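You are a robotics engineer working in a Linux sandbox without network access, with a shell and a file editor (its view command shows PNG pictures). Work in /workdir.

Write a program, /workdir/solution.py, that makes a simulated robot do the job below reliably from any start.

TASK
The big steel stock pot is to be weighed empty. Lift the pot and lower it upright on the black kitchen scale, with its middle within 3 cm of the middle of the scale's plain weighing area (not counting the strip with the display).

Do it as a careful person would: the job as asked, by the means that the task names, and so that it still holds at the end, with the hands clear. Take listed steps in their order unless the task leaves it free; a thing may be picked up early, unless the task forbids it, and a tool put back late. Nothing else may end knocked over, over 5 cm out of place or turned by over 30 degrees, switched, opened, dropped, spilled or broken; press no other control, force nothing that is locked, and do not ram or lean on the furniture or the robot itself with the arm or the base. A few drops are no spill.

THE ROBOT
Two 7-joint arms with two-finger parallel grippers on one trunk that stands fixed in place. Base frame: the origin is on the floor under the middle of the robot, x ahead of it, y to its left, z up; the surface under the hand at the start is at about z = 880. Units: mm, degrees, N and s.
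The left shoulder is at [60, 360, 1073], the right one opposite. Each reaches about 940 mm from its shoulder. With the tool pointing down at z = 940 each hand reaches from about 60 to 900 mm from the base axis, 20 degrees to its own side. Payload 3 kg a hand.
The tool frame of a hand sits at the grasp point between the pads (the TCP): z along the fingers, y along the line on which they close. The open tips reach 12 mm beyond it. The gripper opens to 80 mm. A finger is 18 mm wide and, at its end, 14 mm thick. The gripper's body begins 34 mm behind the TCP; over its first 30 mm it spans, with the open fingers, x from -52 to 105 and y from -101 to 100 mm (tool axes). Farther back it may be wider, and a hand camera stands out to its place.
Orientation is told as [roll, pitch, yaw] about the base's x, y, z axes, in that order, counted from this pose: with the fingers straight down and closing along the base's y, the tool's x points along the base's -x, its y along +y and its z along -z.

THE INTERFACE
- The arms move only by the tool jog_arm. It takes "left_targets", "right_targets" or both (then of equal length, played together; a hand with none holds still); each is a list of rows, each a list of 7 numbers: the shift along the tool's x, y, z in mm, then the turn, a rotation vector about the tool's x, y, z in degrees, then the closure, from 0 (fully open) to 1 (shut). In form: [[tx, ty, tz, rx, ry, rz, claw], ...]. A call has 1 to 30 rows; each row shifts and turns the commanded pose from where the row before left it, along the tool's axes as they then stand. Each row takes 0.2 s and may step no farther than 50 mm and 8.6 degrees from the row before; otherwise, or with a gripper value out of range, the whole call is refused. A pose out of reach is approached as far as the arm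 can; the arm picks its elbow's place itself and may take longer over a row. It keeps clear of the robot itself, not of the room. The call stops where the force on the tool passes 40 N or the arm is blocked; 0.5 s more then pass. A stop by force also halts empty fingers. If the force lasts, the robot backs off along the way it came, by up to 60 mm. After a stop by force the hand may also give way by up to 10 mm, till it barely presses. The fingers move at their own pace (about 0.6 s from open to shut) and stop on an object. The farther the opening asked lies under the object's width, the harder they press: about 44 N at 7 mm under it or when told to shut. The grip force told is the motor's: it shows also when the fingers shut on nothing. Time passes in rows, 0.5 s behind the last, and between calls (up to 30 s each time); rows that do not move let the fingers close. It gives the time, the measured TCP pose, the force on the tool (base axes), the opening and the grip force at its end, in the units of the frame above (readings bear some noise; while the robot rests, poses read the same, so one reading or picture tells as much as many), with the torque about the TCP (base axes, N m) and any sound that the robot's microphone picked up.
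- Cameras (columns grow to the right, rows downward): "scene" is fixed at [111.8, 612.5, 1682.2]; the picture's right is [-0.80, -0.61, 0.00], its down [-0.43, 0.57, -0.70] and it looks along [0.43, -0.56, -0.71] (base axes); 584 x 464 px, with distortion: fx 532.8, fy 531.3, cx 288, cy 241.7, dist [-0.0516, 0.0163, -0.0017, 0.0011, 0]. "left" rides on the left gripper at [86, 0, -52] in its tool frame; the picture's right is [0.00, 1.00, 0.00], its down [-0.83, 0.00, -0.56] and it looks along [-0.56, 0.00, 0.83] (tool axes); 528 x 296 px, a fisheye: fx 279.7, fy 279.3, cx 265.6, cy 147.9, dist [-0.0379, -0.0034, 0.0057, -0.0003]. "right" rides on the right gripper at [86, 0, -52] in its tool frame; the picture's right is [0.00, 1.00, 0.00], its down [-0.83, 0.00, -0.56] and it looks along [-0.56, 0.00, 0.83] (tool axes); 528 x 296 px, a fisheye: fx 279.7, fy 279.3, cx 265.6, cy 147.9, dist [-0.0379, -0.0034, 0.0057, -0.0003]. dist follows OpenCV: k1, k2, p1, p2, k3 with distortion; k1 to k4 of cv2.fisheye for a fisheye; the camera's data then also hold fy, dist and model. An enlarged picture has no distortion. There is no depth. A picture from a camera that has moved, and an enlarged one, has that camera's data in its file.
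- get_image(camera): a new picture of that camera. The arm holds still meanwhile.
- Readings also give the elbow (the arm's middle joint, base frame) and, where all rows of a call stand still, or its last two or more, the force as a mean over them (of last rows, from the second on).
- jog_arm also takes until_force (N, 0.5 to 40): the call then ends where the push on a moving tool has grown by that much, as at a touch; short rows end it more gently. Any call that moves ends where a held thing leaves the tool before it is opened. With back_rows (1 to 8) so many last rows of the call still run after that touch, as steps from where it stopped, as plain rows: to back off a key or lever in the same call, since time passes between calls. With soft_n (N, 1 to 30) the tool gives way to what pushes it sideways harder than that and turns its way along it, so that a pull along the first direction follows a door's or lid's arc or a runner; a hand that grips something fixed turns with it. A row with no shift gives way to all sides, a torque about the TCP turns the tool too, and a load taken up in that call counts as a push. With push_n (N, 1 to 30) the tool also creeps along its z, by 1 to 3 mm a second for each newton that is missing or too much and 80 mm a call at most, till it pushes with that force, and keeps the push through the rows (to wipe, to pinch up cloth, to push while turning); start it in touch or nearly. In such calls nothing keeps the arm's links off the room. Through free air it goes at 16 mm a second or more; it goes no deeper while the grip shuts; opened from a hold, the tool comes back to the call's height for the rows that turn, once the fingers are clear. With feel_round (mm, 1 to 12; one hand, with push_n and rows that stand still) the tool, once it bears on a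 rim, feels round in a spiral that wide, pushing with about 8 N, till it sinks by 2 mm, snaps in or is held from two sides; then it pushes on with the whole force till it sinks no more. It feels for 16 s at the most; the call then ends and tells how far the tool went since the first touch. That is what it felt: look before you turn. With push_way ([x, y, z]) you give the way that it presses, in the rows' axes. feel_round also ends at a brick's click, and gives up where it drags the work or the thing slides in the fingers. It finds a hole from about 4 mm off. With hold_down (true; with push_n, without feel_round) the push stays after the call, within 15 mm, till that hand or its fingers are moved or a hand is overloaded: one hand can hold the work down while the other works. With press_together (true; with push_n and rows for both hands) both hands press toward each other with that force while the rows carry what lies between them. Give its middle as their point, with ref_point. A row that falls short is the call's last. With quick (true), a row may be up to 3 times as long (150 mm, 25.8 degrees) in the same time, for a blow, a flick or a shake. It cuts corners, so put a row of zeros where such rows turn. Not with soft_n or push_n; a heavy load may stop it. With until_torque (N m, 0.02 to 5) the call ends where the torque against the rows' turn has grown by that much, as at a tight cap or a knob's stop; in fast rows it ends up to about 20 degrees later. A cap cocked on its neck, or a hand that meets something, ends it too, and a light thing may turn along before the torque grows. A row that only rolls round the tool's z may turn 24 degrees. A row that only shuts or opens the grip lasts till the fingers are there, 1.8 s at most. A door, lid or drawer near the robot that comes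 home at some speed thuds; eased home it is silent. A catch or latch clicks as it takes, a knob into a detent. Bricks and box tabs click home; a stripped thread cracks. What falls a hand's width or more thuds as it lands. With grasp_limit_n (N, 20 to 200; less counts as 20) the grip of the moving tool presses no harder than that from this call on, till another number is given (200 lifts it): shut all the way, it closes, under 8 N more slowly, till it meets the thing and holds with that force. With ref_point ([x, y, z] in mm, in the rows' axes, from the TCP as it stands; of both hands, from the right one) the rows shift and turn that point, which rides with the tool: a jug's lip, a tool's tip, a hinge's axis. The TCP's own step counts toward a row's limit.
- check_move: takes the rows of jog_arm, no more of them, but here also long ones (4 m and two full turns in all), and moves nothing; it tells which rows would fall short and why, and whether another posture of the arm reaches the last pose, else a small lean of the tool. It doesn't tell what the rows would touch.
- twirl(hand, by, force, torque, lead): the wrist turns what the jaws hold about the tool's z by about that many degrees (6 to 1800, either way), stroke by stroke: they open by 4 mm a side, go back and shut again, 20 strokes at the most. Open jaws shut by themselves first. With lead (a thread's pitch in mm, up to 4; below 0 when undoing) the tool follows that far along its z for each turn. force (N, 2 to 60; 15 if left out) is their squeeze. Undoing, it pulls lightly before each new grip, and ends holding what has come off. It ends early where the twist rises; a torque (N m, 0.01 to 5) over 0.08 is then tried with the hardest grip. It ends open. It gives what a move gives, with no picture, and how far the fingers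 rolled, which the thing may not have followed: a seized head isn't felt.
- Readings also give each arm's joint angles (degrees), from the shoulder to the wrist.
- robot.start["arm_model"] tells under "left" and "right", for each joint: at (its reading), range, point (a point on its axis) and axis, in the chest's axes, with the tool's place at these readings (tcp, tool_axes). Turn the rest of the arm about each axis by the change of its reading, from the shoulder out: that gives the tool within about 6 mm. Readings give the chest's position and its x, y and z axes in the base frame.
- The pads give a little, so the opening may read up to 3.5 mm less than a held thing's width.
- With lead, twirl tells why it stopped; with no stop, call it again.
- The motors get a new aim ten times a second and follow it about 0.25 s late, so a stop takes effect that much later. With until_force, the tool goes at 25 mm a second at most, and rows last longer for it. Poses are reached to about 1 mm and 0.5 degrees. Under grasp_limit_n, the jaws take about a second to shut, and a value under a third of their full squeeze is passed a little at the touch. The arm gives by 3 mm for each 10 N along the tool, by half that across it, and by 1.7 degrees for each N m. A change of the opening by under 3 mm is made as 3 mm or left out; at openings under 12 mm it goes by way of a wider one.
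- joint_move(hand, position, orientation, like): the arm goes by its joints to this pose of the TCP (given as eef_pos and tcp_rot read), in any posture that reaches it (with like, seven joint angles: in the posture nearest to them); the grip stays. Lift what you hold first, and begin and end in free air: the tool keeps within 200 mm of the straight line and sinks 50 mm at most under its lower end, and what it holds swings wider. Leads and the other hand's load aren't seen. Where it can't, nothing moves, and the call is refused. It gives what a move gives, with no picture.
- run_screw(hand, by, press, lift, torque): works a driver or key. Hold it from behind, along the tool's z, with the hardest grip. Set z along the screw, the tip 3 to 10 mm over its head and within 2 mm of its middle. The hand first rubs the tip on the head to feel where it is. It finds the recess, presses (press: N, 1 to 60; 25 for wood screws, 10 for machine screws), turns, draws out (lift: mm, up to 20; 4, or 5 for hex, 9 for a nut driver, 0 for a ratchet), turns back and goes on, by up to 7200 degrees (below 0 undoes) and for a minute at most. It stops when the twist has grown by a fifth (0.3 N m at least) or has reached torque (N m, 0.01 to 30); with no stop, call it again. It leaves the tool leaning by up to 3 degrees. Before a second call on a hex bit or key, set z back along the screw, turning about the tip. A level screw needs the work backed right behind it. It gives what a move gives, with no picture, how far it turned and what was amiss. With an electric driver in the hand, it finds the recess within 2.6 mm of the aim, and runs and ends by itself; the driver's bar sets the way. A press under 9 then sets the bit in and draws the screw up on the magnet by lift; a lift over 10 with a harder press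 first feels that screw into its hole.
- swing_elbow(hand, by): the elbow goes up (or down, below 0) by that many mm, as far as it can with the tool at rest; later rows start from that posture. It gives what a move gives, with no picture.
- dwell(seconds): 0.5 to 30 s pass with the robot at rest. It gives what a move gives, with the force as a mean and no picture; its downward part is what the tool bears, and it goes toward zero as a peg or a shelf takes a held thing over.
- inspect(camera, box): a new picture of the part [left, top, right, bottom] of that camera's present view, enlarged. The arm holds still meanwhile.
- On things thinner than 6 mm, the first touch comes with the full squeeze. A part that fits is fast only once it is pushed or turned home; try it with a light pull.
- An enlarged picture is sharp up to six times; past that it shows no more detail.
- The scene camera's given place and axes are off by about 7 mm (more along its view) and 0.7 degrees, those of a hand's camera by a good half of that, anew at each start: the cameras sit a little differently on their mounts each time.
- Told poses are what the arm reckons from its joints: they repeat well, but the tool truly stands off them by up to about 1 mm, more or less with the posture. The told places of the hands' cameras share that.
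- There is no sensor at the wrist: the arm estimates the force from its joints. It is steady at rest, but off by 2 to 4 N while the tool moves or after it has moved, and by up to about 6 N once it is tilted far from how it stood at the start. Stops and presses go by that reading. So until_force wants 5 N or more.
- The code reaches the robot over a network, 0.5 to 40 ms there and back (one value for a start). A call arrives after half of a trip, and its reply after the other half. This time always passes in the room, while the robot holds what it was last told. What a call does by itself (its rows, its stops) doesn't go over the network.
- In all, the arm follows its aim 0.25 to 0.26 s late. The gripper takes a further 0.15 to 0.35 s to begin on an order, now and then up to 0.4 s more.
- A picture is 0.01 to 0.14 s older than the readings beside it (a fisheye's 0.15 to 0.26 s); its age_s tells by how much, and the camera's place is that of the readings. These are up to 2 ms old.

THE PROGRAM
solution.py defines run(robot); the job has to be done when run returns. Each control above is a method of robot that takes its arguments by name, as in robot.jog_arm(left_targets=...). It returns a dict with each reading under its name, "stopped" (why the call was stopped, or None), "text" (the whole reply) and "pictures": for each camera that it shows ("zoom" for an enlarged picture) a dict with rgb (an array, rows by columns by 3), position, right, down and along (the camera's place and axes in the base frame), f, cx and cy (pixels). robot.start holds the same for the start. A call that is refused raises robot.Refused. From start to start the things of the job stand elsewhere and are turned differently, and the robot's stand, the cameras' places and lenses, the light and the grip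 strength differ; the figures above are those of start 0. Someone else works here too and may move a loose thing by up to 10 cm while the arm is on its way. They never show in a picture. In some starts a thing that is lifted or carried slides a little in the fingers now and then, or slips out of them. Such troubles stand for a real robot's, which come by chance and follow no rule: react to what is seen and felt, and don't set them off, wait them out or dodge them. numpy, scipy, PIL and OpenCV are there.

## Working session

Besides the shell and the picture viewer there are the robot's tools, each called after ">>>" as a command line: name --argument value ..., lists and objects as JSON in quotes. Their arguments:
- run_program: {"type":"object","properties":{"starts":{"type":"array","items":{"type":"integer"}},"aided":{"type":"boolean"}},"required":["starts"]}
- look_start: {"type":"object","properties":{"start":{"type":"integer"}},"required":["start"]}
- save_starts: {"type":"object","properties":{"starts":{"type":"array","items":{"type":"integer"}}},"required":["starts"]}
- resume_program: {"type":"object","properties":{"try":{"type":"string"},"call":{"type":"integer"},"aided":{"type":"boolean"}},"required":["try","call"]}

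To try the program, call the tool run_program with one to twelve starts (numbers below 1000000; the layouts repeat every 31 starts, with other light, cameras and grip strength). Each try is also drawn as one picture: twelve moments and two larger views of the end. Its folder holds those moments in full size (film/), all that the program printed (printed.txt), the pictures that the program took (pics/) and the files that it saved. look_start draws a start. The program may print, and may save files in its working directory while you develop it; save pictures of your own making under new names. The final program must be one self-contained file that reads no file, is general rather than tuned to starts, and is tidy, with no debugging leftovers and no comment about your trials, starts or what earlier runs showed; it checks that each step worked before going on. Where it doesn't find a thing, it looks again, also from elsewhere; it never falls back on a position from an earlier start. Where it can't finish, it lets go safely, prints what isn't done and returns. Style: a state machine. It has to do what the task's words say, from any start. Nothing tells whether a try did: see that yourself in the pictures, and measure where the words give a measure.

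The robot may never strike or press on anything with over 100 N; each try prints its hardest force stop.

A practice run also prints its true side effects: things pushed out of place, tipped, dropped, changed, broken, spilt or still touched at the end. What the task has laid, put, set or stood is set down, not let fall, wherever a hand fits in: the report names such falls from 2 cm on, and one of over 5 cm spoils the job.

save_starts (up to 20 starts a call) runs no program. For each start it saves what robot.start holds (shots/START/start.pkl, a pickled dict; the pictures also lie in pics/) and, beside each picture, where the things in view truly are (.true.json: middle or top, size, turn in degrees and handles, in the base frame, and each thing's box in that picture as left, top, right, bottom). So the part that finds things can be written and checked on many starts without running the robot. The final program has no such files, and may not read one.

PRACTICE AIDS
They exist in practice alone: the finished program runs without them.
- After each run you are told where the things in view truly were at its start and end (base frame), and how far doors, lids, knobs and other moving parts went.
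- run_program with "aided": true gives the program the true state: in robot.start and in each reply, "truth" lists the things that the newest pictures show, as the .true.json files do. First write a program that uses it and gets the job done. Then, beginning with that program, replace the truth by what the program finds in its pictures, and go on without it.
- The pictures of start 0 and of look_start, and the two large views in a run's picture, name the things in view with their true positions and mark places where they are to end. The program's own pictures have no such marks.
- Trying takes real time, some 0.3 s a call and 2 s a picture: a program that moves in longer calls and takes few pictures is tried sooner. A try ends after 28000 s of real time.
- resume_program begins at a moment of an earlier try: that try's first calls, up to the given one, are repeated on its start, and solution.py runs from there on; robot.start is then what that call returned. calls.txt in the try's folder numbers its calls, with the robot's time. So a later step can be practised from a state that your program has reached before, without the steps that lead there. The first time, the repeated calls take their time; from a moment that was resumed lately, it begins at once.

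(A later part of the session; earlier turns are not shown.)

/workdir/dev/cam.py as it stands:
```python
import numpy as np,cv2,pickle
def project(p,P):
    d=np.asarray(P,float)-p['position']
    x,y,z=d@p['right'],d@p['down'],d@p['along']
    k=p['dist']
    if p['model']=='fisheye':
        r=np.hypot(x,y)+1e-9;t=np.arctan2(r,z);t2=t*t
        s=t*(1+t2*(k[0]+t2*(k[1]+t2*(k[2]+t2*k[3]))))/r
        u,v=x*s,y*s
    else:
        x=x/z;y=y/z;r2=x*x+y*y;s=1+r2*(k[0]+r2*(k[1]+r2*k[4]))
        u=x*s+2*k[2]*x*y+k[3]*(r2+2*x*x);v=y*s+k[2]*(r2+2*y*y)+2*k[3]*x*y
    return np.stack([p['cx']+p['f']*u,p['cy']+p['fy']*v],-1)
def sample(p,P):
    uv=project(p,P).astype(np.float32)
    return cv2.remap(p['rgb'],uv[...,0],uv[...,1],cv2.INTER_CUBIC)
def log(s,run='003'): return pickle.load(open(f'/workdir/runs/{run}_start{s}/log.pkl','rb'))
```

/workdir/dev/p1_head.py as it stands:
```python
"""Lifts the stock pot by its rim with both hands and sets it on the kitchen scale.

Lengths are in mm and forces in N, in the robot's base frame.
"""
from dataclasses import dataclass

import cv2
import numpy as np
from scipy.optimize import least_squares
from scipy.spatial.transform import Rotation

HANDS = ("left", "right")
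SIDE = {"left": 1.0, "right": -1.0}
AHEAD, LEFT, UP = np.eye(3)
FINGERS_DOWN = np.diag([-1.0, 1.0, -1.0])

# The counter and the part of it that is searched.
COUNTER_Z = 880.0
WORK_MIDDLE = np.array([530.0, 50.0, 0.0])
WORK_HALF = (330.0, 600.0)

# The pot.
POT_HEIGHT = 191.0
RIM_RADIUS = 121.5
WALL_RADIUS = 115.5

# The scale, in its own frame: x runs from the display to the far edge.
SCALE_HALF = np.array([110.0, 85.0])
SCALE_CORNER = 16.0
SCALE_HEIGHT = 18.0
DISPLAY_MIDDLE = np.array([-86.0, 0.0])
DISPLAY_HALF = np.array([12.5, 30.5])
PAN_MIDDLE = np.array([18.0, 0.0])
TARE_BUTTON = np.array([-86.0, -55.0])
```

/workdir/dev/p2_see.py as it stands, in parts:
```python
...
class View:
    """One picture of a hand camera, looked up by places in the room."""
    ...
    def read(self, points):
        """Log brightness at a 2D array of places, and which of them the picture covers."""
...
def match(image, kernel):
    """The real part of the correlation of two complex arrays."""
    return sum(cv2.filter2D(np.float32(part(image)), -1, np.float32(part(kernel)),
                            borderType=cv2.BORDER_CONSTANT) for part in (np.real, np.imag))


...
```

>>> run_program --starts '[3,6,10,13,14,15,16,17,18,19]' --aided true

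```text
start 3: the program ran to its end; ended at 38 s after 44 calls; force stops 0; side effects: none; picture: runs/004_start3/film.png
truly, at the start (base frame, mm): stock pot middle [491.0, 161.0, 976.0], turned -90.0 degrees; kitchen scale pan top [598.0, -95.0, 898.0], turned -90.0 degrees; kitchen scale tare button middle [494.0, -150.0, 899.0], slid to -0.0 (shut 0.0, open 2.0); kitchen scale middle [580.0, -95.0, 889.0], turned -90.0 degrees; beaker middle [750.0, -215.0, 935.0], turned -90.0 degrees; hardness meter middle [547.0, -328.0, 889.0], turned -93.0 degrees; dessert spoon middle [360.0, -290.0, 887.0], turned 0.0 degrees; probe thermometer middle [627.0, -328.0, 889.0], turned -86.0 degrees; hardness meter power button middle [543.0, -409.0, 902.0], slid to -0.0 (shut 0.0, open 4.0); probe thermometer power button middle [632.0, -409.0, 902.0], slid to -0.0 (shut 0.0, open 4.0); highball glass middle [780.0, -345.0, 952.0], turned -90.0 degrees; coffee cup middle [818.0, 297.0, 913.0], turned -148.0 degrees; fork middle [300.0, -255.0, 886.0], turned 0.0 degrees; spray bottle trigger middle [932.0, -249.0, 1105.0], turned to -0.0 degrees (shut 0.0, open 20.0); soup bowl middle [875.0, 150.0, 907.0], turned 64.0 degrees; spray bottle middle [920.0, -215.0, 1015.0], turned 110.0 degrees
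truly, at the end (base frame, mm): stock pot middle [555.0, 99.0, 976.0], turned -89.0 degrees; kitchen scale pan top [599.0, -102.0, 898.0], turned -88.0 degrees
truly, parts that move: kitchen scale tare button slides from 0 (shut) to 2 (open) mm: -0 at the start, -0 to -0 on the way, -0 at the end; hardness meter power button slides from 0 (shut) to 4 (open) mm: -0 at the start, -0 to -0 on the way, -0 at the end; probe thermometer power button slides from 0 (shut) to 4 (open) mm: -0 at the start, -0 to -0 on the way, -0 at the end; spray bottle trigger turns from 0 (shut) to 20 (open) degrees: -0 at the start, -0 to -0 on the way, -0 at the end; spoon drawer slides from 0 (shut) to 368 (open) mm: 0 at the start, 0 to 0 on the way, 0 at the end; fork drawer slides from 0 (shut) to 368 (open) mm: 0 at the start, 0 to 0 on the way, 0 at the end

start 6: the program ran to its end; ended at 36 s after 44 calls; force stops 0; side effects: none; picture: runs/004_start6/film.png
truly, at the start (base frame, mm): stock pot middle [466.0, 251.0, 976.0], turned -90.0 degrees; kitchen scale pan top [598.0, -49.0, 898.0], turned -90.0 degrees; beaker middle [750.0, -169.0, 935.0], turned -90.0 degrees; kitchen scale tare button middle [494.0, -104.0, 899.0], slid to -0.0 (shut 0.0, open 2.0); kitchen scale middle [580.0, -49.0, 889.0], turned -90.0 degrees; hardness meter middle [547.0, -282.0, 889.0], turned -93.0 degrees; highball glass middle [780.0, -299.0, 952.0], turned -90.0 degrees; probe thermometer middle [627.0, -282.0, 889.0], turned -86.0 degrees; probe thermometer power button middle [632.0, -363.0, 902.0], slid to -0.0 (shut 0.0, open 4.0); hardness meter power button middle [543.0, -363.0, 902.0], slid to -0.0 (shut 0.0, open 4.0); spray bottle trigger middle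 [932.0, -203.0, 1105.0], turned to -0.0 degrees (shut 0.0, open 20.0); dessert spoon middle [360.0, -244.0, 887.0], turned 0.0 degrees; coffee cup middle [818.0, 343.0, 913.0], turned -148.0 degrees; spray bottle middle [920.0, -169.0, 1015.0], turned 110.0 degrees; fork middle [300.0, -209.0, 886.0], turned 0.0 degrees; pint glass middle [900.0, -299.0, 955.0], turned -90.0 degrees
truly, at the end (base frame, mm): stock pot middle [533.0, 49.0, 993.0], turned -90.0 degrees; kitchen scale pan top [598.0, -49.0, 898.0], turned -90.0 degrees
truly, parts that move: kitchen scale tare button slides from 0 (shut) to 2 (open) mm: -0 at the start, -0 to -0 on the way, -0 at the end; probe thermometer power button slides from 0 (shut) to 4 (open) mm: -0 at the start, -0 to -0 on the way, -0 at the end; hardness meter power button slides from 0 (shut) to 4 (open) mm: -0 at the start, -0 to -0 on the way, -0 at the end; spray bottle trigger turns from 0 (shut) to 20 (open) degrees: -0 at the start, -0 to -0 on the way, -0 at the end; spoon drawer slides from 0 (shut) to 368 (open) mm: 0 at the start, 0 to 0 on the way, 0 at the end; fork drawer slides from 0 (shut) to 368 (open) mm: 0 at the start, 0 to 0 on the way, 0 at the end

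start 10: the program ran to its end; ended at 37 s after 47 calls; force stops 0; side effects: none; picture: runs/004_start10/film.png
truly, at the start (base frame, mm): stock pot middle [469.0, 241.0, 976.0], turned -90.0 degrees; kitchen scale pan top [598.0, -37.0, 898.0], turned -90.0 degrees; kitchen scale tare button middle [494.0, -92.0, 899.0], slid to -0.0 (shut 0.0, open 2.0); kitchen scale middle [580.0, -37.0, 889.0], turned -90.0 degrees; beaker middle [750.0, -157.0, 935.0], turned -90.0 degrees; coffee cup middle [818.0, 355.0, 913.0], turned -148.0 degrees; hardness meter middle [547.0, -270.0, 889.0], turned -93.0 degrees; dessert spoon middle [360.0, -232.0, 887.0], turned 0.0 degrees; probe thermometer middle [627.0, -270.0, 889.0], turned -86.0 degrees; hardness meter power button middle [543.0, -351.0, 902.0], slid to -0.0 (shut 0.0, open 4.0); highball glass middle [780.0, -287.0, 952.0], turned -90.0 degrees; fork middle [300.0, -197.0, 886.0], turned 0.0 degrees; spray bottle trigger middle [932.0, -192.0, 1105.0], turned to -0.0 degrees (shut 0.0, open 20.0); probe thermometer power button middle [632.0, -351.0, 902.0], slid to -0.0 (shut 0.0, open 4.0); soup bowl middle [875.0, 208.0, 907.0], turned 64.0 degrees; food tub middle [850.0, 110.0, 1470.0], turned -90.0 degrees
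truly, at the end (base frame, mm): stock pot middle [568.0, 130.0, 986.0], turned -90.0 degrees; kitchen scale pan top [598.0, -37.0, 898.0], turned -90.0 degrees
truly, parts that move: kitchen scale tare button slides from 0 (shut) to 2 (open) mm: -0 at the start, -0 to -0 on the way, -0 at the end; hardness meter power button slides from 0 (shut) to 4 (open) mm: -0 at the start, -0 to -0 on the way, -0 at the end; spray bottle trigger turns from 0 (shut) to 20 (open) degrees: -0 at the start, -0 to -0 on the way, -0 at the end; probe thermometer power button slides from 0 (shut) to 4 (open) mm: -0 at the start, -0 to -0 on the way, -0 at the end; spoon drawer slides from 0 (shut) to 368 (open) mm: 0 at the start, 0 to 0 on the way, 0 at the end; fork drawer slides from 0 (shut) to 368 (open) mm: 0 at the start, 0 to 0 on the way, 0 at the end

start 13: the program ran to its end; ended at 35 s after 44 calls; force stops 0; side effects: none; picture: runs/004_start13/film.png
truly, at the start (base frame, mm): stock pot middle [522.0, 136.0, 976.0], turned -90.0 degrees; kitchen scale pan top [598.0, -147.0, 898.0], turned -90.0 degrees; kitchen scale tare button middle [494.0, -202.0, 899.0], slid to -0.0 (shut 0.0, open 2.0); kitchen scale middle [580.0, -147.0, 889.0], turned -90.0 degrees; dessert spoon middle [360.0, -342.0, 887.0], turned 0.0 degrees; beaker middle [750.0, -267.0, 935.0], turned -90.0 degrees; fork middle [300.0, -307.0, 886.0], turned 0.0 degrees; hardness meter middle [547.0, -380.0, 889.0], turned -93.0 degrees; coffee cup middle [818.0, 245.0, 913.0], turned -148.0 degrees; hardness meter power button middle [543.0, -461.0, 902.0], slid to -0.0 (shut 0.0, open 4.0); probe thermometer middle [627.0, -380.0, 889.0], turned -86.0 degrees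; probe thermometer power button middle [632.0, -461.0, 902.0], slid to -0.0 (shut 0.0, open 4.0); highball glass middle [780.0, -397.0, 952.0], turned -90.0 degrees; soup bowl middle [875.0, 98.0, 907.0], turned 64.0 degrees; cutlery pot middle [925.0, 253.0, 945.0], turned -90.0 degrees; spray bottle trigger middle [932.0, -301.0, 1105.0], turned to -0.0 degrees (shut 0.0, open 20.0)
truly, at the end (base frame, mm): stock pot middle [596.0, -3.0, 986.0], turned -91.0 degrees; kitchen scale pan top [599.0, -172.0, 898.0], turned -93.0 degrees
truly, parts that move: kitchen scale tare button slides from 0 (shut) to 2 (open) mm: -0 at the start, -0 to -0 on the way, -0 at the end; hardness meter power button slides from 0 (shut) to 4 (open) mm: -0 at the start, -0 to -0 on the way, -0 at the end; probe thermometer power button slides from 0 (shut) to 4 (open) mm: -0 at the start, -0 to -0 on the way, -0 at the end; spray bottle trigger turns from 0 (shut) to 20 (open) degrees: -0 at the start, -0 to -0 on the way, -0 at the end; spoon drawer slides from 0 (shut) to 368 (open) mm: 0 at the start, 0 to 0 on the way, 0 at the end; fork drawer slides from 0 (shut) to 368 (open) mm: 0 at the start, 0 to 0 on the way, 0 at the end

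start 14: the program ran to its end; ended at 37 s after 44 calls; force stops 0; side effects: none; picture: runs/004_start14/film.png
truly, at the start (base frame, mm): stock pot middle [473.0, 252.0, 976.0], turned -90.0 degrees; kitchen scale pan top [598.0, -51.0, 898.0], turned -90.0 degrees; kitchen scale tare button middle [494.0, -106.0, 899.0], slid to -0.0 (shut 0.0, open 2.0); kitchen scale middle [580.0, -51.0, 889.0], turned -90.0 degrees; beaker middle [750.0, -171.0, 935.0], turned -90.0 degrees; hardness meter middle [547.0, -284.0, 889.0], turned -93.0 degrees; dessert spoon middle [360.0, -246.0, 887.0], turned 0.0 degrees; hardness meter power button middle [543.0, -365.0, 902.0], slid to -0.0 (shut 0.0, open 4.0); probe thermometer middle [627.0, -284.0, 889.0], turned -86.0 degrees; probe thermometer power button middle [632.0, -365.0, 902.0], slid to -0.0 (shut 0.0, open 4.0); fork middle [300.0, -211.0, 886.0], turned 0.0 degrees; highball glass middle [780.0, -301.0, 952.0], turned -90.0 degrees; coffee cup middle [818.0, 342.0, 913.0], turned -148.0 degrees; spray bottle trigger middle [932.0, -206.0, 1105.0], turned to -0.0 degrees (shut 0.0, open 20.0); spray bottle middle [920.0, -171.0, 1015.0], turned 110.0 degrees
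truly, at the end (base frame, mm): stock pot middle [528.0, 137.0, 976.0], turned -89.0 degrees; kitchen scale pan top [599.0, -61.0, 898.0], turned -86.0 degrees
truly, parts that move: kitchen scale tare button slides from 0 (shut) to 2 (open) mm: -0 at the start, -0 to -0 on the way, -0 at the end; hardness meter power button slides from 0 (shut) to 4 (open) mm: -0 at the start, -0 to -0 on the way, -0 at the end; probe thermometer power button slides from 0 (shut) to 4 (open) mm: -0 at the start, -0 to -0 on the way, -0 at the end; spray bottle trigger turns from 0 (shut) to 20 (open) degrees: -0 at the start, -0 to -0 on the way, -0 at the end; spoon drawer slides from 0 (shut) to 368 (open) mm: 0 at the start, 0 to 0 on the way, 0 at the end; fork drawer slides from 0 (shut) to 368 (open) mm: 0 at the start, 0 to 0 on the way, 0 at the end

start 15: the program ran to its end; ended at 38 s after 44 calls; force stops 0; side effects: none; picture: runs/004_start15/film.png
truly, at the start (base frame, mm): stock pot middle [524.0, 277.0, 976.0], turned -90.0 degrees; kitchen scale pan top [598.0, 6.0, 898.0], turned -90.0 degrees; beaker middle [750.0, -114.0, 935.0], turned -90.0 degrees; highball glass middle [780.0, -244.0, 952.0], turned -90.0 degrees; probe thermometer middle [627.0, -227.0, 889.0], turned -86.0 degrees; kitchen scale middle [580.0, 6.0, 889.0], turned -90.0 degrees; spray bottle trigger middle [932.0, -148.0, 1105.0], turned to -0.0 degrees (shut 0.0, open 20.0); kitchen scale tare button middle [494.0, -49.0, 899.0], slid to -0.0 (shut 0.0, open 2.0); probe thermometer power button middle [632.0, -308.0, 902.0], slid to -0.0 (shut 0.0, open 4.0); hardness meter middle [547.0, -227.0, 889.0], turned -93.0 degrees; hardness meter power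 button middle [543.0, -308.0, 902.0], slid to -0.0 (shut 0.0, open 4.0); spray bottle middle [920.0, -114.0, 1015.0], turned 110.0 degrees; pint glass middle [900.0, -244.0, 955.0], turned -90.0 degrees; dessert spoon middle [360.0, -189.0, 887.0], turned 0.0 degrees; small shallow steel pan middle [860.0, 46.0, 912.0], turned -90.0 degrees; fork middle [300.0, -154.0, 886.0], turned 0.0 degrees
truly, at the end (base frame, mm): stock pot middle [532.0, 170.0, 986.0], turned -89.0 degrees; kitchen scale pan top [598.0, 6.0, 898.0], turned -90.0 degrees
truly, parts that move: spray bottle trigger turns from 0 (shut) to 20 (open) degrees: -0 at the start, -0 to -0 on the way, -0 at the end; kitchen scale tare button slides from 0 (shut) to 2 (open) mm: -0 at the start, -0 to -0 on the way, -0 at the end; probe thermometer power button slides from 0 (shut) to 4 (open) mm: -0 at the start, -0 to -0 on the way, -0 at the end; hardness meter power button slides from 0 (shut) to 4 (open) mm: -0 at the start, -0 to -0 on the way, -0 at the end; spoon drawer slides from 0 (shut) to 368 (open) mm: 0 at the start, 0 to 0 on the way, 0 at the end; fork drawer slides from 0 (shut) to 368 (open) mm: 0 at the start, 0 to 0 on the way, 0 at the end

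start 16: the program ran to its end; ended at 36 s after 44 calls; force stops 0; side effects: none; picture: runs/004_start16/film.png
truly, at the start (base frame, mm): stock pot middle [393.0, 220.0, 976.0], turned -90.0 degrees; kitchen scale pan top [598.0, -53.0, 898.0], turned -90.0 degrees; kitchen scale tare button middle [494.0, -108.0, 899.0], slid to -0.0 (shut 0.0, open 2.0); kitchen scale middle [580.0, -53.0, 889.0], turned -90.0 degrees; beaker middle [750.0, -173.0, 935.0], turned -90.0 degrees; hardness meter middle [547.0, -286.0, 889.0], turned -93.0 degrees; coffee cup middle [818.0, 339.0, 913.0], turned -148.0 degrees; dessert spoon middle [360.0, -248.0, 887.0], turned 0.0 degrees; probe thermometer middle [627.0, -286.0, 889.0], turned -86.0 degrees; highball glass middle [780.0, -303.0, 952.0], turned -90.0 degrees; spray bottle trigger middle [932.0, -208.0, 1105.0], turned to -0.0 degrees (shut 0.0, open 20.0); hardness meter power button middle [543.0, -367.0, 902.0], slid to -0.0 (shut 0.0, open 4.0); probe thermometer power button middle [632.0, -367.0, 902.0], slid to -0.0 (shut 0.0, open 4.0); fork middle [300.0, -213.0, 886.0], turned 0.0 degrees; spray bottle middle [920.0, -174.0, 1015.0], turned 110.0 degrees; soup bowl middle [875.0, 192.0, 907.0], turned 64.0 degrees
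truly, at the end (base frame, mm): stock pot middle [548.0, 83.0, 988.0], turned -90.0 degrees; kitchen scale pan top [598.0, -53.0, 898.0], turned -90.0 degrees
truly, parts that move: kitchen scale tare button slides from 0 (shut) to 2 (open) mm: -0 at the start, -0 to -0 on the way, -0 at the end; spray bottle trigger turns from 0 (shut) to 20 (open) degrees: -0 at the start, -0 to -0 on the way, -0 at the end; hardness meter power button slides from 0 (shut) to 4 (open) mm: -0 at the start, -0 to -0 on the way, -0 at the end; probe thermometer power button slides from 0 (shut) to 4 (open) mm: -0 at the start, -0 to -0 on the way, -0 at the end; spoon drawer slides from 0 (shut) to 368 (open) mm: 0 at the start, 0 to 0 on the way, 0 at the end; fork drawer slides from 0 (shut) to 368 (open) mm: 0 at the start, 0 to 0 on the way, 0 at the end

start 17: the program ran to its end; ended at 36 s after 44 calls; force stops 0; side effects: none; picture: runs/004_start17/film.png
truly, at the start (base frame, mm): stock pot middle [381.0, 213.0, 976.0], turned -90.0 degrees; kitchen scale pan top [598.0, -59.0, 898.0], turned -90.0 degrees; kitchen scale tare button middle [494.0, -114.0, 899.0], slid to -0.0 (shut 0.0, open 2.0); kitchen scale middle [580.0, -59.0, 889.0], turned -90.0 degrees; beaker middle [750.0, -179.0, 935.0], turned -90.0 degrees; hardness meter middle [547.0, -292.0, 889.0], turned -93.0 degrees; dessert spoon middle [360.0, -254.0, 887.0], turned 0.0 degrees; probe thermometer middle [627.0, -292.0, 889.0], turned -86.0 degrees; hardness meter power button middle [543.0, -373.0, 902.0], slid to -0.0 (shut 0.0, open 4.0); highball glass middle [780.0, -309.0, 952.0], turned -90.0 degrees; probe thermometer power button middle [632.0, -373.0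, 902.0], slid to -0.0 (shut 0.0, open 4.0); spray bottle trigger middle [932.0, -214.0, 1105.0], turned to -0.0 degrees (shut 0.0, open 20.0); fork middle [300.0, -219.0, 886.0], turned 0.0 degrees; spray bottle middle [920.0, -180.0, 1015.0], turned 110.0 degrees; small shallow steel pan middle [860.0, -19.0, 912.0], turned -90.0 degrees
truly, at the end (base frame, mm): stock pot middle [578.0, 77.0, 988.0], turned -91.0 degrees; kitchen scale pan top [598.0, -59.0, 898.0], turned -90.0 degrees
truly, parts that move: kitchen scale tare button slides from 0 (shut) to 2 (open) mm: -0 at the start, -0 to -0 on the way, -0 at the end; hardness meter power button slides from 0 (shut) to 4 (open) mm: -0 at the start, -0 to -0 on the way, -0 at the end; probe thermometer power button slides from 0 (shut) to 4 (open) mm: -0 at the start, -0 to -0 on the way, -0 at the end; spray bottle trigger turns from 0 (shut) to 20 (open) degrees: -0 at the start, -0 to -0 on the way, -0 at the end; spoon drawer slides from 0 (shut) to 368 (open) mm: 0 at the start, 0 to 0 on the way, 0 at the end; fork drawer slides from 0 (shut) to 368 (open) mm: 0 at the start, 0 to 0 on the way, 0 at the end

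start 18: the program ran to its end; ended at 38 s after 44 calls; force stops 0; side effects: none; picture: runs/004_start18/film.png
truly, at the start (base frame, mm): stock pot middle [492.0, 198.0, 976.0], turned -90.0 degrees; kitchen scale pan top [648.0, -99.0, 898.0], turned -90.0 degrees; kitchen scale tare button middle [544.0, -154.0, 899.0], slid to -0.0 (shut 0.0, open 2.0); kitchen scale middle [630.0, -99.0, 889.0], turned -90.0 degrees; beaker middle [800.0, -219.0, 935.0], turned -90.0 degrees; hardness meter middle [597.0, -332.0, 889.0], turned -93.0 degrees; dessert spoon middle [410.0, -294.0, 887.0], turned 0.0 degrees; hardness meter power button middle [593.0, -413.0, 902.0], slid to -0.0 (shut 0.0, open 4.0); probe thermometer middle [677.0, -332.0, 889.0], turned -86.0 degrees; fork middle [350.0, -259.0, 886.0], turned 0.0 degrees; probe thermometer power button middle [682.0, -413.0, 902.0], slid to -0.0 (shut 0.0, open 4.0); highball glass middle [830.0, -349.0, 952.0], turned -90.0 degrees; spray bottle trigger middle [982.0, -254.0, 1105.0], turned to -0.0 degrees (shut 0.0, open 20.0)
truly, at the end (base frame, mm): stock pot middle [640.0, 53.0, 987.0], turned -91.0 degrees; kitchen scale pan top [648.0, -99.0, 898.0], turned -90.0 degrees
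truly, parts that move: kitchen scale tare button slides from 0 (shut) to 2 (open) mm: -0 at the start, -0 to -0 on the way, -0 at the end; hardness meter power button slides from 0 (shut) to 4 (open) mm: -0 at the start, -0 to -0 on the way, -0 at the end; probe thermometer power button slides from 0 (shut) to 4 (open) mm: -0 at the start, -0 to -0 on the way, -0 at the end; spray bottle trigger turns from 0 (shut) to 20 (open) degrees: -0 at the start, -0 to -0 on the way, -0 at the end; spoon drawer slides from 0 (shut) to 368 (open) mm: 0 at the start, 0 to 0 on the way, 0 at the end; fork drawer slides from 0 (shut) to 368 (open) mm: 0 at the start, 0 to 0 on the way, 0 at the end

start 19: the program ran to its end; ended at 37 s after 46 calls; force stops 0; side effects: none; picture: runs/004_start19/film.png
truly, at the start (base frame, mm): stock pot middle [384.0, 216.0, 976.0], turned -90.0 degrees; kitchen scale pan top [598.0, -83.0, 898.0], turned -90.0 degrees; kitchen scale middle [580.0, -83.0, 889.0], turned -90.0 degrees; kitchen scale tare button middle [494.0, -138.0, 899.0], slid to -0.0 (shut 0.0, open 2.0); beaker middle [750.0, -203.0, 935.0], turned -90.0 degrees; hardness meter middle [547.0, -316.0, 889.0], turned -93.0 degrees; highball glass middle [780.0, -333.0, 952.0], turned -90.0 degrees; probe thermometer middle [627.0, -316.0, 889.0], turned -86.0 degrees; dessert spoon middle [360.0, -278.0, 887.0], turned 0.0 degrees; small shallow steel pan middle [860.0, -43.0, 912.0], turned -90.0 degrees; spray bottle trigger middle [932.0, -237.0, 1105.0], turned to -0.0 degrees (shut 0.0, open 20.0); probe thermometer power button middle [632.0, -397.0, 902.0], slid to -0.0 (shut 0.0, open 4.0); hardness meter power button middle [543.0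, -397.0, 902.0], slid to -0.0 (shut 0.0, open 4.0); spray bottle middle [920.0, -203.0, 1015.0], turned 110.0 degrees; fork middle [300.0, -243.0, 886.0], turned 0.0 degrees; coffee cup middle [818.0, 309.0, 913.0], turned -148.0 degrees
truly, at the end (base frame, mm): stock pot middle [593.0, 98.0, 985.0], turned -93.0 degrees; kitchen scale pan top [598.0, -83.0, 898.0], turned -90.0 degrees
truly, parts that move: kitchen scale tare button slides from 0 (shut) to 2 (open) mm: -0 at the start, -0 to -0 on the way, -0 at the end; spray bottle trigger turns from 0 (shut) to 20 (open) degrees: -0 at the start, -0 to -0 on the way, -0 at the end; probe thermometer power button slides from 0 (shut) to 4 (open) mm: -0 at the start, -0 to -0 on the way, -0 at the end; hardness meter power button slides from 0 (shut) to 4 (open) mm: -0 at the start, -0 to -0 on the way, -0 at the end; spoon drawer slides from 0 (shut) to 368 (open) mm: 0 at the start, 0 to 0 on the way, 0 at the end; fork drawer slides from 0 (shut) to 368 (open) mm: 0 at the start, 0 to 0 on the way, 0 at the end
```

```bash
cd /workdir/dev; cat > sumlog.py <<'E'
import sys,re
# compact view of log.txt
for f in sys.argv[2:]:
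    print('==',f); cur=None; out=[]
    for l in open(f):
        if l.startswith('      TRUE'):
            out[-1]=out[-1].split(' || ')[0]+' || '+l.strip()[9:].replace('.0','')
        elif l.startswith('    '):
            n=[float(x) for x in re.findall(r'-?\d+\.\d+',l)]
            out[-1]+=f' | {l[4]} y{n[1]:.0f} z{n[2]:.0f} Fy{n[7]:.0f} Fz{n[8]:.0f} Tx{n[9]:.1f} w{n[12]:.1f}'
        else: out.append(l.split(' t ')[0]+(' STOP' if 'stopped' in l else ''))
    for o in out:
        if re.match(sys.argv[1],o): print(o)
E
python3 sumlog.py 'up|carry|drop|lower' ../runs/004_start{3,6,10,13,16}/log.txt; python3 sumlog.py 'down|narrow|shut|open|away' ../runs/004_start13/log.txt;  python3 sumlog.py 'up|carry' ../runs/004_start{14,15,17,18,19}/log.txt | grep -v -e 'w4\.[0-9] |.*w4\.[0-9] ||.* 102[01]'
```

```text
== ../runs/004_start3/log.txt
up | l y276 z1087 Fy-2 Fz-7 Tx-0.1 w4.3 | r y45 z1087 Fy6 Fz-9 Tx-0.2 w4.3 || [490, 160, 1016] -90 0 scale [580, -95, 889] -90
carry | l y254 z1087 Fy-3 Fz-7 Tx0.0 w4.3 | r y24 z1087 Fy5 Fz-5 Tx-0.2 w4.3 || [511, 139, 1016] -90 0 scale [580, -95, 889] -90
carry | l y232 z1087 Fy-3 Fz-6 Tx0.0 w4.3 | r y2 z1087 Fy5 Fz-8 Tx-0.2 w4.3 || [532, 117, 1016] -90 0 scale [580, -95, 889] -90
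carry | l y210 z1087 Fy-2 Fz-6 Tx0.1 w4.3 | r y-20 z1088 Fy5 Fz-7 Tx-0.3 w4.3 || [551, 95, 1016] -90 0 scale [580, -95, 889] -90
drop right | l y211 z1088 Fy-0 Fz-12 Tx0.7 w7.2 | r y-19 z1086 Fy2 Fz0 Tx-0.2 w20.3 || [555, 111, 995] -89 11 scale [580, -95, 889] -90
lower STOP | l y211 z1060 Fy1 Fz-10 Tx0.7 w4.5 | r y-19 z1086 Fy2 Fz0 Tx-0.2 w20.3 || [555, 100, 981] -89 3 scale [580, -99, 889] -89
lower STOP | l y212 z1055 Fy-0 Fz-9 Tx0.6 w4.4 | r y-19 z1086 Fy2 Fz0 Tx-0.1 w20.3 || [555, 99, 979] -89 2 scale [580, -102, 889] -89
lower STOP | l y211 z1053 Fy0 Fz-11 Tx0.8 w4.4 | r y-19 z1086 Fy2 Fz0 Tx-0.1 w20.3 || [555, 97, 978] -89 1 scale [581, -103, 889] -88
== ../runs/004_start6/log.txt
up | l y366 z1091 Fy-2 Fz-8 Tx0.0 w4.3 | r y136 z1091 Fy3 Fz-8 Tx0.2 w4.3 || [466, 251, 1020] -90 0 scale [580, -49, 889] -90
carry | l y302 z1090 Fy-1 Fz-15 Tx0.7 w4.7 | r y70 z1095 Fy1 Fz-2 Tx0.9 w7.4 || [489, 191, 1013] -90 3 scale [580, -49, 889] -90
carry | l y233 z1092 Fy-2 Fz-13 Tx0.7 w4.3 | r y2 z1095 Fy2 Fz-3 Tx0.5 w6.6 || [511, 120, 1010] -90 1 scale [580, -49, 889] -90
carry | l y168 z1094 Fy0 Fz-12 Tx0.3 w4.3 | r y-63 z1096 Fy1 Fz-4 Tx0.4 w6.6 || [533, 54, 1010] -90 1 scale [580, -49, 889] -90
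drop left | l y168 z1095 Fy-1 Fz-1 Tx-0.0 w20.3 | r y-64 z1096 Fy-1 Fz-4 Tx-0.6 w6.2 || [532, 37, 993] -89 9 scale [580, -48, 897] -90
lower STOP | l y168 z1095 Fy-2 Fz0 Tx0.1 w20.3 | r y-63 z1092 Fy0 Fz-1 Tx-0.2 w5.5 || [532, 43, 993] -90 6 scale [580, -49, 890] -90
lower STOP | l y168 z1095 Fy-2 Fz0 Tx0.1 w20.3 | r y-63 z1091 Fy-0 Fz-1 Tx-0.2 w5.5 || [533, 43, 992] -89 6 scale [580, -48, 893] -90
lower STOP | l y168 z1095 Fy-1 Fz-0 Tx0.0 w20.3 | r y-63 z1090 Fy0 Fz-3 Tx-0.3 w5.5 || [533, 43, 992] -90 6 scale [580, -48, 894] -90
== ../runs/004_start10/log.txt
up | l y384 z1092 Fy3 Fz-1 Tx-0.7 w7.7 | r y152 z1088 Fy0 Fz-15 Tx-1.1 w4.8 || [520, 263, 1011] -90 3 scale [580, -37, 889] -90
carry | l y342 z1090 Fy-1 Fz-2 Tx-0.8 w4.6 | r y110 z1088 Fy6 Fz-15 Tx-0.9 w4.6 || [536, 222, 1012] -90 3 scale [580, -37, 889] -90
carry | l y298 z1090 Fy-2 Fz-2 Tx-0.5 w4.6 | r y67 z1088 Fy5 Fz-15 Tx-0.9 w4.6 || [552, 179, 1012] -90 3 scale [580, -37, 889] -90
carry | l y254 z1089 Fy-1 Fz-3 Tx-0.8 w4.6 | r y23 z1087 Fy6 Fz-14 Tx-0.9 w4.6 || [568, 135, 1011] -90 3 scale [580, -37, 889] -90
drop left | l y254 z1089 Fy1 Fz-1 Tx-0.1 w19.7 | r y22 z1088 Fy1 Fz-11 Tx-1.2 w7.4 || [568, 122, 995] -90 12 scale [580, -37, 889] -90
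lower STOP | l y255 z1089 Fy2 Fz-1 Tx-0.2 w19.7 | r y24 z1069 Fy3 Fz-8 Tx-1.0 w5.5 || [567, 131, 986] -90 6 scale [580, -37, 889] -90
lower STOP | l y254 z1089 Fy1 Fz-0 Tx-0.1 w19.7 | r y23 z1069 Fy3 Fz-9 Tx-0.8 w5.8 || [568, 131, 986] -90 6 scale [580, -37, 889] -90
lower STOP | l y255 z1089 Fy1 Fz0 Tx-0.1 w19.7 | r y23 z1069 Fy1 Fz-8 Tx-0.6 w5.8 || [567, 131, 986] -90 6 scale [580, -37, 889] -90
== ../runs/004_start13/log.txt
up | l y253 z1089 Fy2 Fz-10 Tx0.1 w7.8 | r y19 z1090 Fy-4 Fz-8 Tx-0.1 w7.8 || [522, 140, 991] -90 2 scale [580, -147, 889] -90
carry | l y210 z1091 Fy1 Fz-9 Tx-0.1 w7.8 | r y-24 z1089 Fy-4 Fz-8 Tx0.0 w7.8 || [547, 97, 992] -90 3 scale [580, -147, 889] -90
carry | l y166 z1091 Fy0 Fz-10 Tx0.2 w7.8 | r y-68 z1090 Fy-3 Fz-8 Tx-0.2 w7.8 || [572, 54, 993] -90 3 scale [580, -147, 889] -90
carry | l y122 z1092 Fy1 Fz-7 Tx-0.0 w7.8 | r y-112 z1097 Fy-2 Fz-0 Tx-0.1 w7.8 || [597, 8, 996] -90 1 scale [582, -172, 889] -93
drop left | l y121 z1092 Fy-4 Fz-1 Tx0.5 w19.8 | r y-108 z1100 Fy5 Fz5 Tx0.0 w7.1 || [597, 0, 986] -91 6 scale [582, -172, 890] -93
lower STOP | l y121 z1091 Fy-4 Fz-1 Tx0.5 w19.8 | r y-110 z1100 Fy0 Fz-4 Tx-0.2 w7.1 || [597, -2, 986] -91 6 scale [582, -172, 889] -93
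lower STOP | l y121 z1091 Fy-4 Fz-1 Tx0.4 w19.8 | r y-110 z1100 Fy2 Fz-6 Tx-0.2 w7.1 || [597, -2, 986] -91 6 scale [582, -172, 889] -93
lower STOP | l y121 z1091 Fy-4 Fz-1 Tx0.4 w19.8 | r y-110 z1100 Fy0 Fz-7 Tx-0.0 w7.1 || [597, -3, 986] -91 6 scale [582, -172, 889] -93
== ../runs/004_start16/log.txt
up | l y336 z1092 Fy-0 Fz-7 Tx0.1 w4.3 | r y105 z1091 Fy-2 Fz-7 Tx0.3 w4.3 || [393, 220, 1021] -90 0 scale [580, -53, 889] -90
carry | l y286 z1092 Fy0 Fz-6 Tx-0.1 w4.3 | r y55 z1092 Fy-1 Fz-6 Tx0.1 w4.3 || [445, 171, 1021] -90 0 scale [580, -53, 889] -90
carry | l y236 z1092 Fy1 Fz-8 Tx-0.0 w4.3 | r y6 z1091 Fy-2 Fz-8 Tx0.1 w4.3 || [497, 121, 1021] -90 0 scale [580, -53, 889] -90
carry | l y187 z1092 Fy2 Fz-6 Tx0.1 w4.3 | r y-44 z1091 Fy-1 Fz-7 Tx-0.1 w4.3 || [548, 72, 1021] -90 0 scale [580, -53, 889] -90
drop right | l y187 z1091 Fy1 Fz-9 Tx0.8 w6.0 | r y-43 z1092 Fy-0 Fz-0 Tx0.0 w20.4 || [547, 81, 1006] -90 7 scale [580, -53, 889] -90
lower STOP | l y186 z1065 Fy-0 Fz-6 Tx0.1 w4.3 | r y-43 z1091 Fy-2 Fz-1 Tx0.2 w20.4 || [548, 71, 994] -90 0 scale [580, -53, 889] -90
lower STOP | l y186 z1066 Fy-0 Fz-4 Tx0.2 w4.3 | r y-43 z1091 Fy-2 Fz-1 Tx0.1 w20.4 || [548, 71, 994] -90 0 scale [580, -53, 889] -90
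lower STOP | l y186 z1065 Fy2 Fz-6 Tx0.2 w4.3 | r y-43 z1091 Fy-1 Fz-1 Tx0.0 w20.4 || [548, 71, 994] -90 0 scale [580, -53, 889] -90
== ../runs/004_start13/log.txt
down | l y252 z1063 Fy-2 Fz1 Tx0.2 w44.0 | r y20 z1064 Fy-0 Fz-1 Tx-0.1 w44.0 || [522, 136, 976] -90 0 scale [580, -147, 889] -90
narrow | l y252 z1063 Fy-3 Fz1 Tx0.2 w13.9 | r y20 z1063 Fy1 Fz-0 Tx-0.2 w13.9 || [522, 136, 976] -90 0 scale [580, -147, 889] -90
down | l y252 z1047 Fy-2 Fz-1 Tx0.3 w13.9 | r y20 z1047 Fy-1 Fz-1 Tx-0.1 w13.9 || [522, 136, 976] -90 0 scale [580, -147, 889] -90
shut | l y251 z1047 Fy-4 Fz0 Tx0.2 w4.3 | r y21 z1047 Fy1 Fz0 Tx-0.1 w4.3 || [522, 136, 976] -90 0 scale [580, -147, 889] -90
open | l y121 z1091 Fy-4 Fz-1 Tx0.4 w23.9 | r y-110 z1100 Fy1 Fz-1 Tx-0.3 w23.9 || [596, -3, 986] -91 6 scale [582, -172, 889] -93
away | l y121 z1107 Fy-4 Fz-1 Tx0.5 w23.9 | r y-110 z1116 Fy1 Fz-1 Tx-0.3 w23.9 || [596, -3, 986] -91 6 scale [582, -172, 889] -93
open | l y121 z1107 Fy-4 Fz-1 Tx0.5 w48.0 | r y-110 z1116 Fy1 Fz-1 Tx-0.4 w48.0 || [596, -3, 986] -91 6 scale [582, -172, 889] -93
away | l y121 z1158 Fy-3 Fz-2 Tx0.4 w48.0 | r y-110 z1166 Fy0 Fz-1 Tx-0.1 w48.0 || [596, -3, 986] -91 6 scale [582, -172, 889] -93
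== ../runs/004_start14/log.txt
up | l y367 z1090 Fy-4 Fz-9 Tx0.2 w4.4 | r y136 z1091 Fy2 Fz-7 Tx0.2 w4.4 || [473, 252, 1019] -90 0 scale [580, -51, 889] -90
carry | l y329 z1090 Fy0 Fz-14 Tx0.7 w4.7 | r y97 z1095 Fy-2 Fz-1 Tx0.9 w7.5 || [492, 218, 1013] -90 3 scale [580, -51, 889] -90
carry | l y287 z1090 Fy0 Fz-14 Tx0.7 w4.7 | r y54 z1095 Fy-2 Fz-2 Tx1.0 w7.3 || [511, 175, 1014] -90 3 scale [580, -51, 889] -90
carry | l y245 z1092 Fy-2 Fz-12 Tx0.7 w4.4 | r y15 z1096 Fy2 Fz-1 Tx0.6 w4.7 || [528, 133, 1016] -90 2 scale [580, -51, 889] -90
== ../runs/004_start15/log.txt
== ../runs/004_start17/log.txt
== ../runs/004_start18/log.txt
== ../runs/004_start19/log.txt
up | l y408 z1088 Fy-3 Fz-10 Tx-0.1 w4.2 | r y178 z1088 Fy2 Fz-8 Tx0.1 w4.2 || [373, 293, 1017] -92 0 scale [580, -83, 889] -90
carry | l y345 z1089 Fy-3 Fz-8 Tx0.2 w4.2 | r y115 z1088 Fy2 Fz-8 Tx0.2 w4.2 || [445, 230, 1017] -92 0 scale [580, -83, 889] -90
carry | l y282 z1089 Fy-5 Fz-9 Tx0.1 w4.2 | r y52 z1088 Fy5 Fz-7 Tx-0.2 w4.2 || [517, 167, 1017] -92 0 scale [580, -83, 889] -90
carry | l y220 z1089 Fy-7 Fz-9 Tx0.2 w4.2 | r y-9 z1088 Fy4 Fz-8 Tx0.2 w4.2 || [588, 106, 1017] -92 0 scale [580, -83, 889] -90
```

```bash
cd /workdir/dev; cat > t4.py <<'E'
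import time,sys
exec(open('p1_head.py').read()+open('p2_see.py').read())
from cam import log,project
S=[3,6,10,13,14,15,16,17,18,19]
# mean brightness profile across the rim against obliquity, true pose
bins=np.array([-1.5,-.6,-.3,-.1,.1,.3,.6,.9,1.2,1.6,2.5]); off=np.arange(-24,14,.5)
acc=[[] for _ in bins]
for s in S:
  for e in log(s,'004'):
    if e['tag'] not in('over','look'): continue
    C=np.array(e['truth']['stock pot']['centre'])+[0,0,95]
    for c in HANDS:
        v=View(e['pics'][c]); a=np.radians(np.arange(0,360,2.)); sp=np.column_stack([np.cos(a),np.sin(a),0*a]); P=C+121.5*sp
        sh,ins=v.read(P[:,None]+off[None,:,None]*sp[:,None]); sight=P-v.eye; t=-(sight*sp).sum(1)/sight[:,2]
        for i in np.where(ins.all(1))[0]: acc[min(np.searchsorted(bins,t[i]),len(bins)-1)].append(sh[i])
im=np.full((560,1000,3),255,np.uint8)
for k,a in enumerate(acc):
    if not a: continue
    m=np.mean(a,0); g=np.gradient(m,.5); print(bins[k],len(a),'rise',off[g.argmax()],g.max().round(3),'peak',off[m.argmax()],'fall',off[g.argmin()],g.min().round(3))
rows=[]
for s,c in [(3,'left'),(6,'left'),(6,'right'),(13,'right'),(15,'left'),(17,'right'),(18,'left'),(19,'right')]:
    e=[e for e in log(s,'004') if e['tag']=='over'][0]; C=np.array(e['truth']['stock pot']['centre'])+[0,0,95]
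    v=View(e['pics'][c]); a=np.radians(np.arange(0,360,.3)); sp=np.column_stack([np.cos(a),np.sin(a),0*a]); P=C+121.5*sp
    sh,ins=v.read(P[:,None]+off[None,:,None]*sp[:,None]); r=np.uint8(np.clip(np.exp(sh.T)-20,0,255)); r=cv2.cvtColor(r,cv2.COLOR_GRAY2BGR); r[48,::10]=(0,0,255); rows+=[r,np.zeros((3,1200,3),np.uint8)]
cv2.imwrite('m1.png',np.vstack(rows))
E
python3 t4.py
```

```text
-0.6 364 rise -6.0 0.031 peak 3.0 fall 7.0 -0.022
-0.3 1295 rise -7.5 0.024 peak 13.5 fall 1.5 -0.013
-0.1 605 rise -6.5 0.05 peak 13.5 fall 2.0 -0.006
0.1 536 rise -6.5 0.05 peak 13.5 fall 3.5 -0.008
0.3 485 rise -6.0 0.036 peak 0.0 fall 4.5 -0.013
0.6 708 rise -11.0 0.038 peak -2.5 fall 3.5 -0.023
0.9 795 rise -9.0 0.038 peak -3.0 fall 4.0 -0.023
1.2 859 rise -15.0 0.034 peak -5.0 fall 1.0 -0.029
1.6 1457 rise -15.5 0.019 peak -6.0 fall 2.0 -0.018
2.5 96 rise -21.5 0.038 peak -11.5 fall -2.5 -0.042
```

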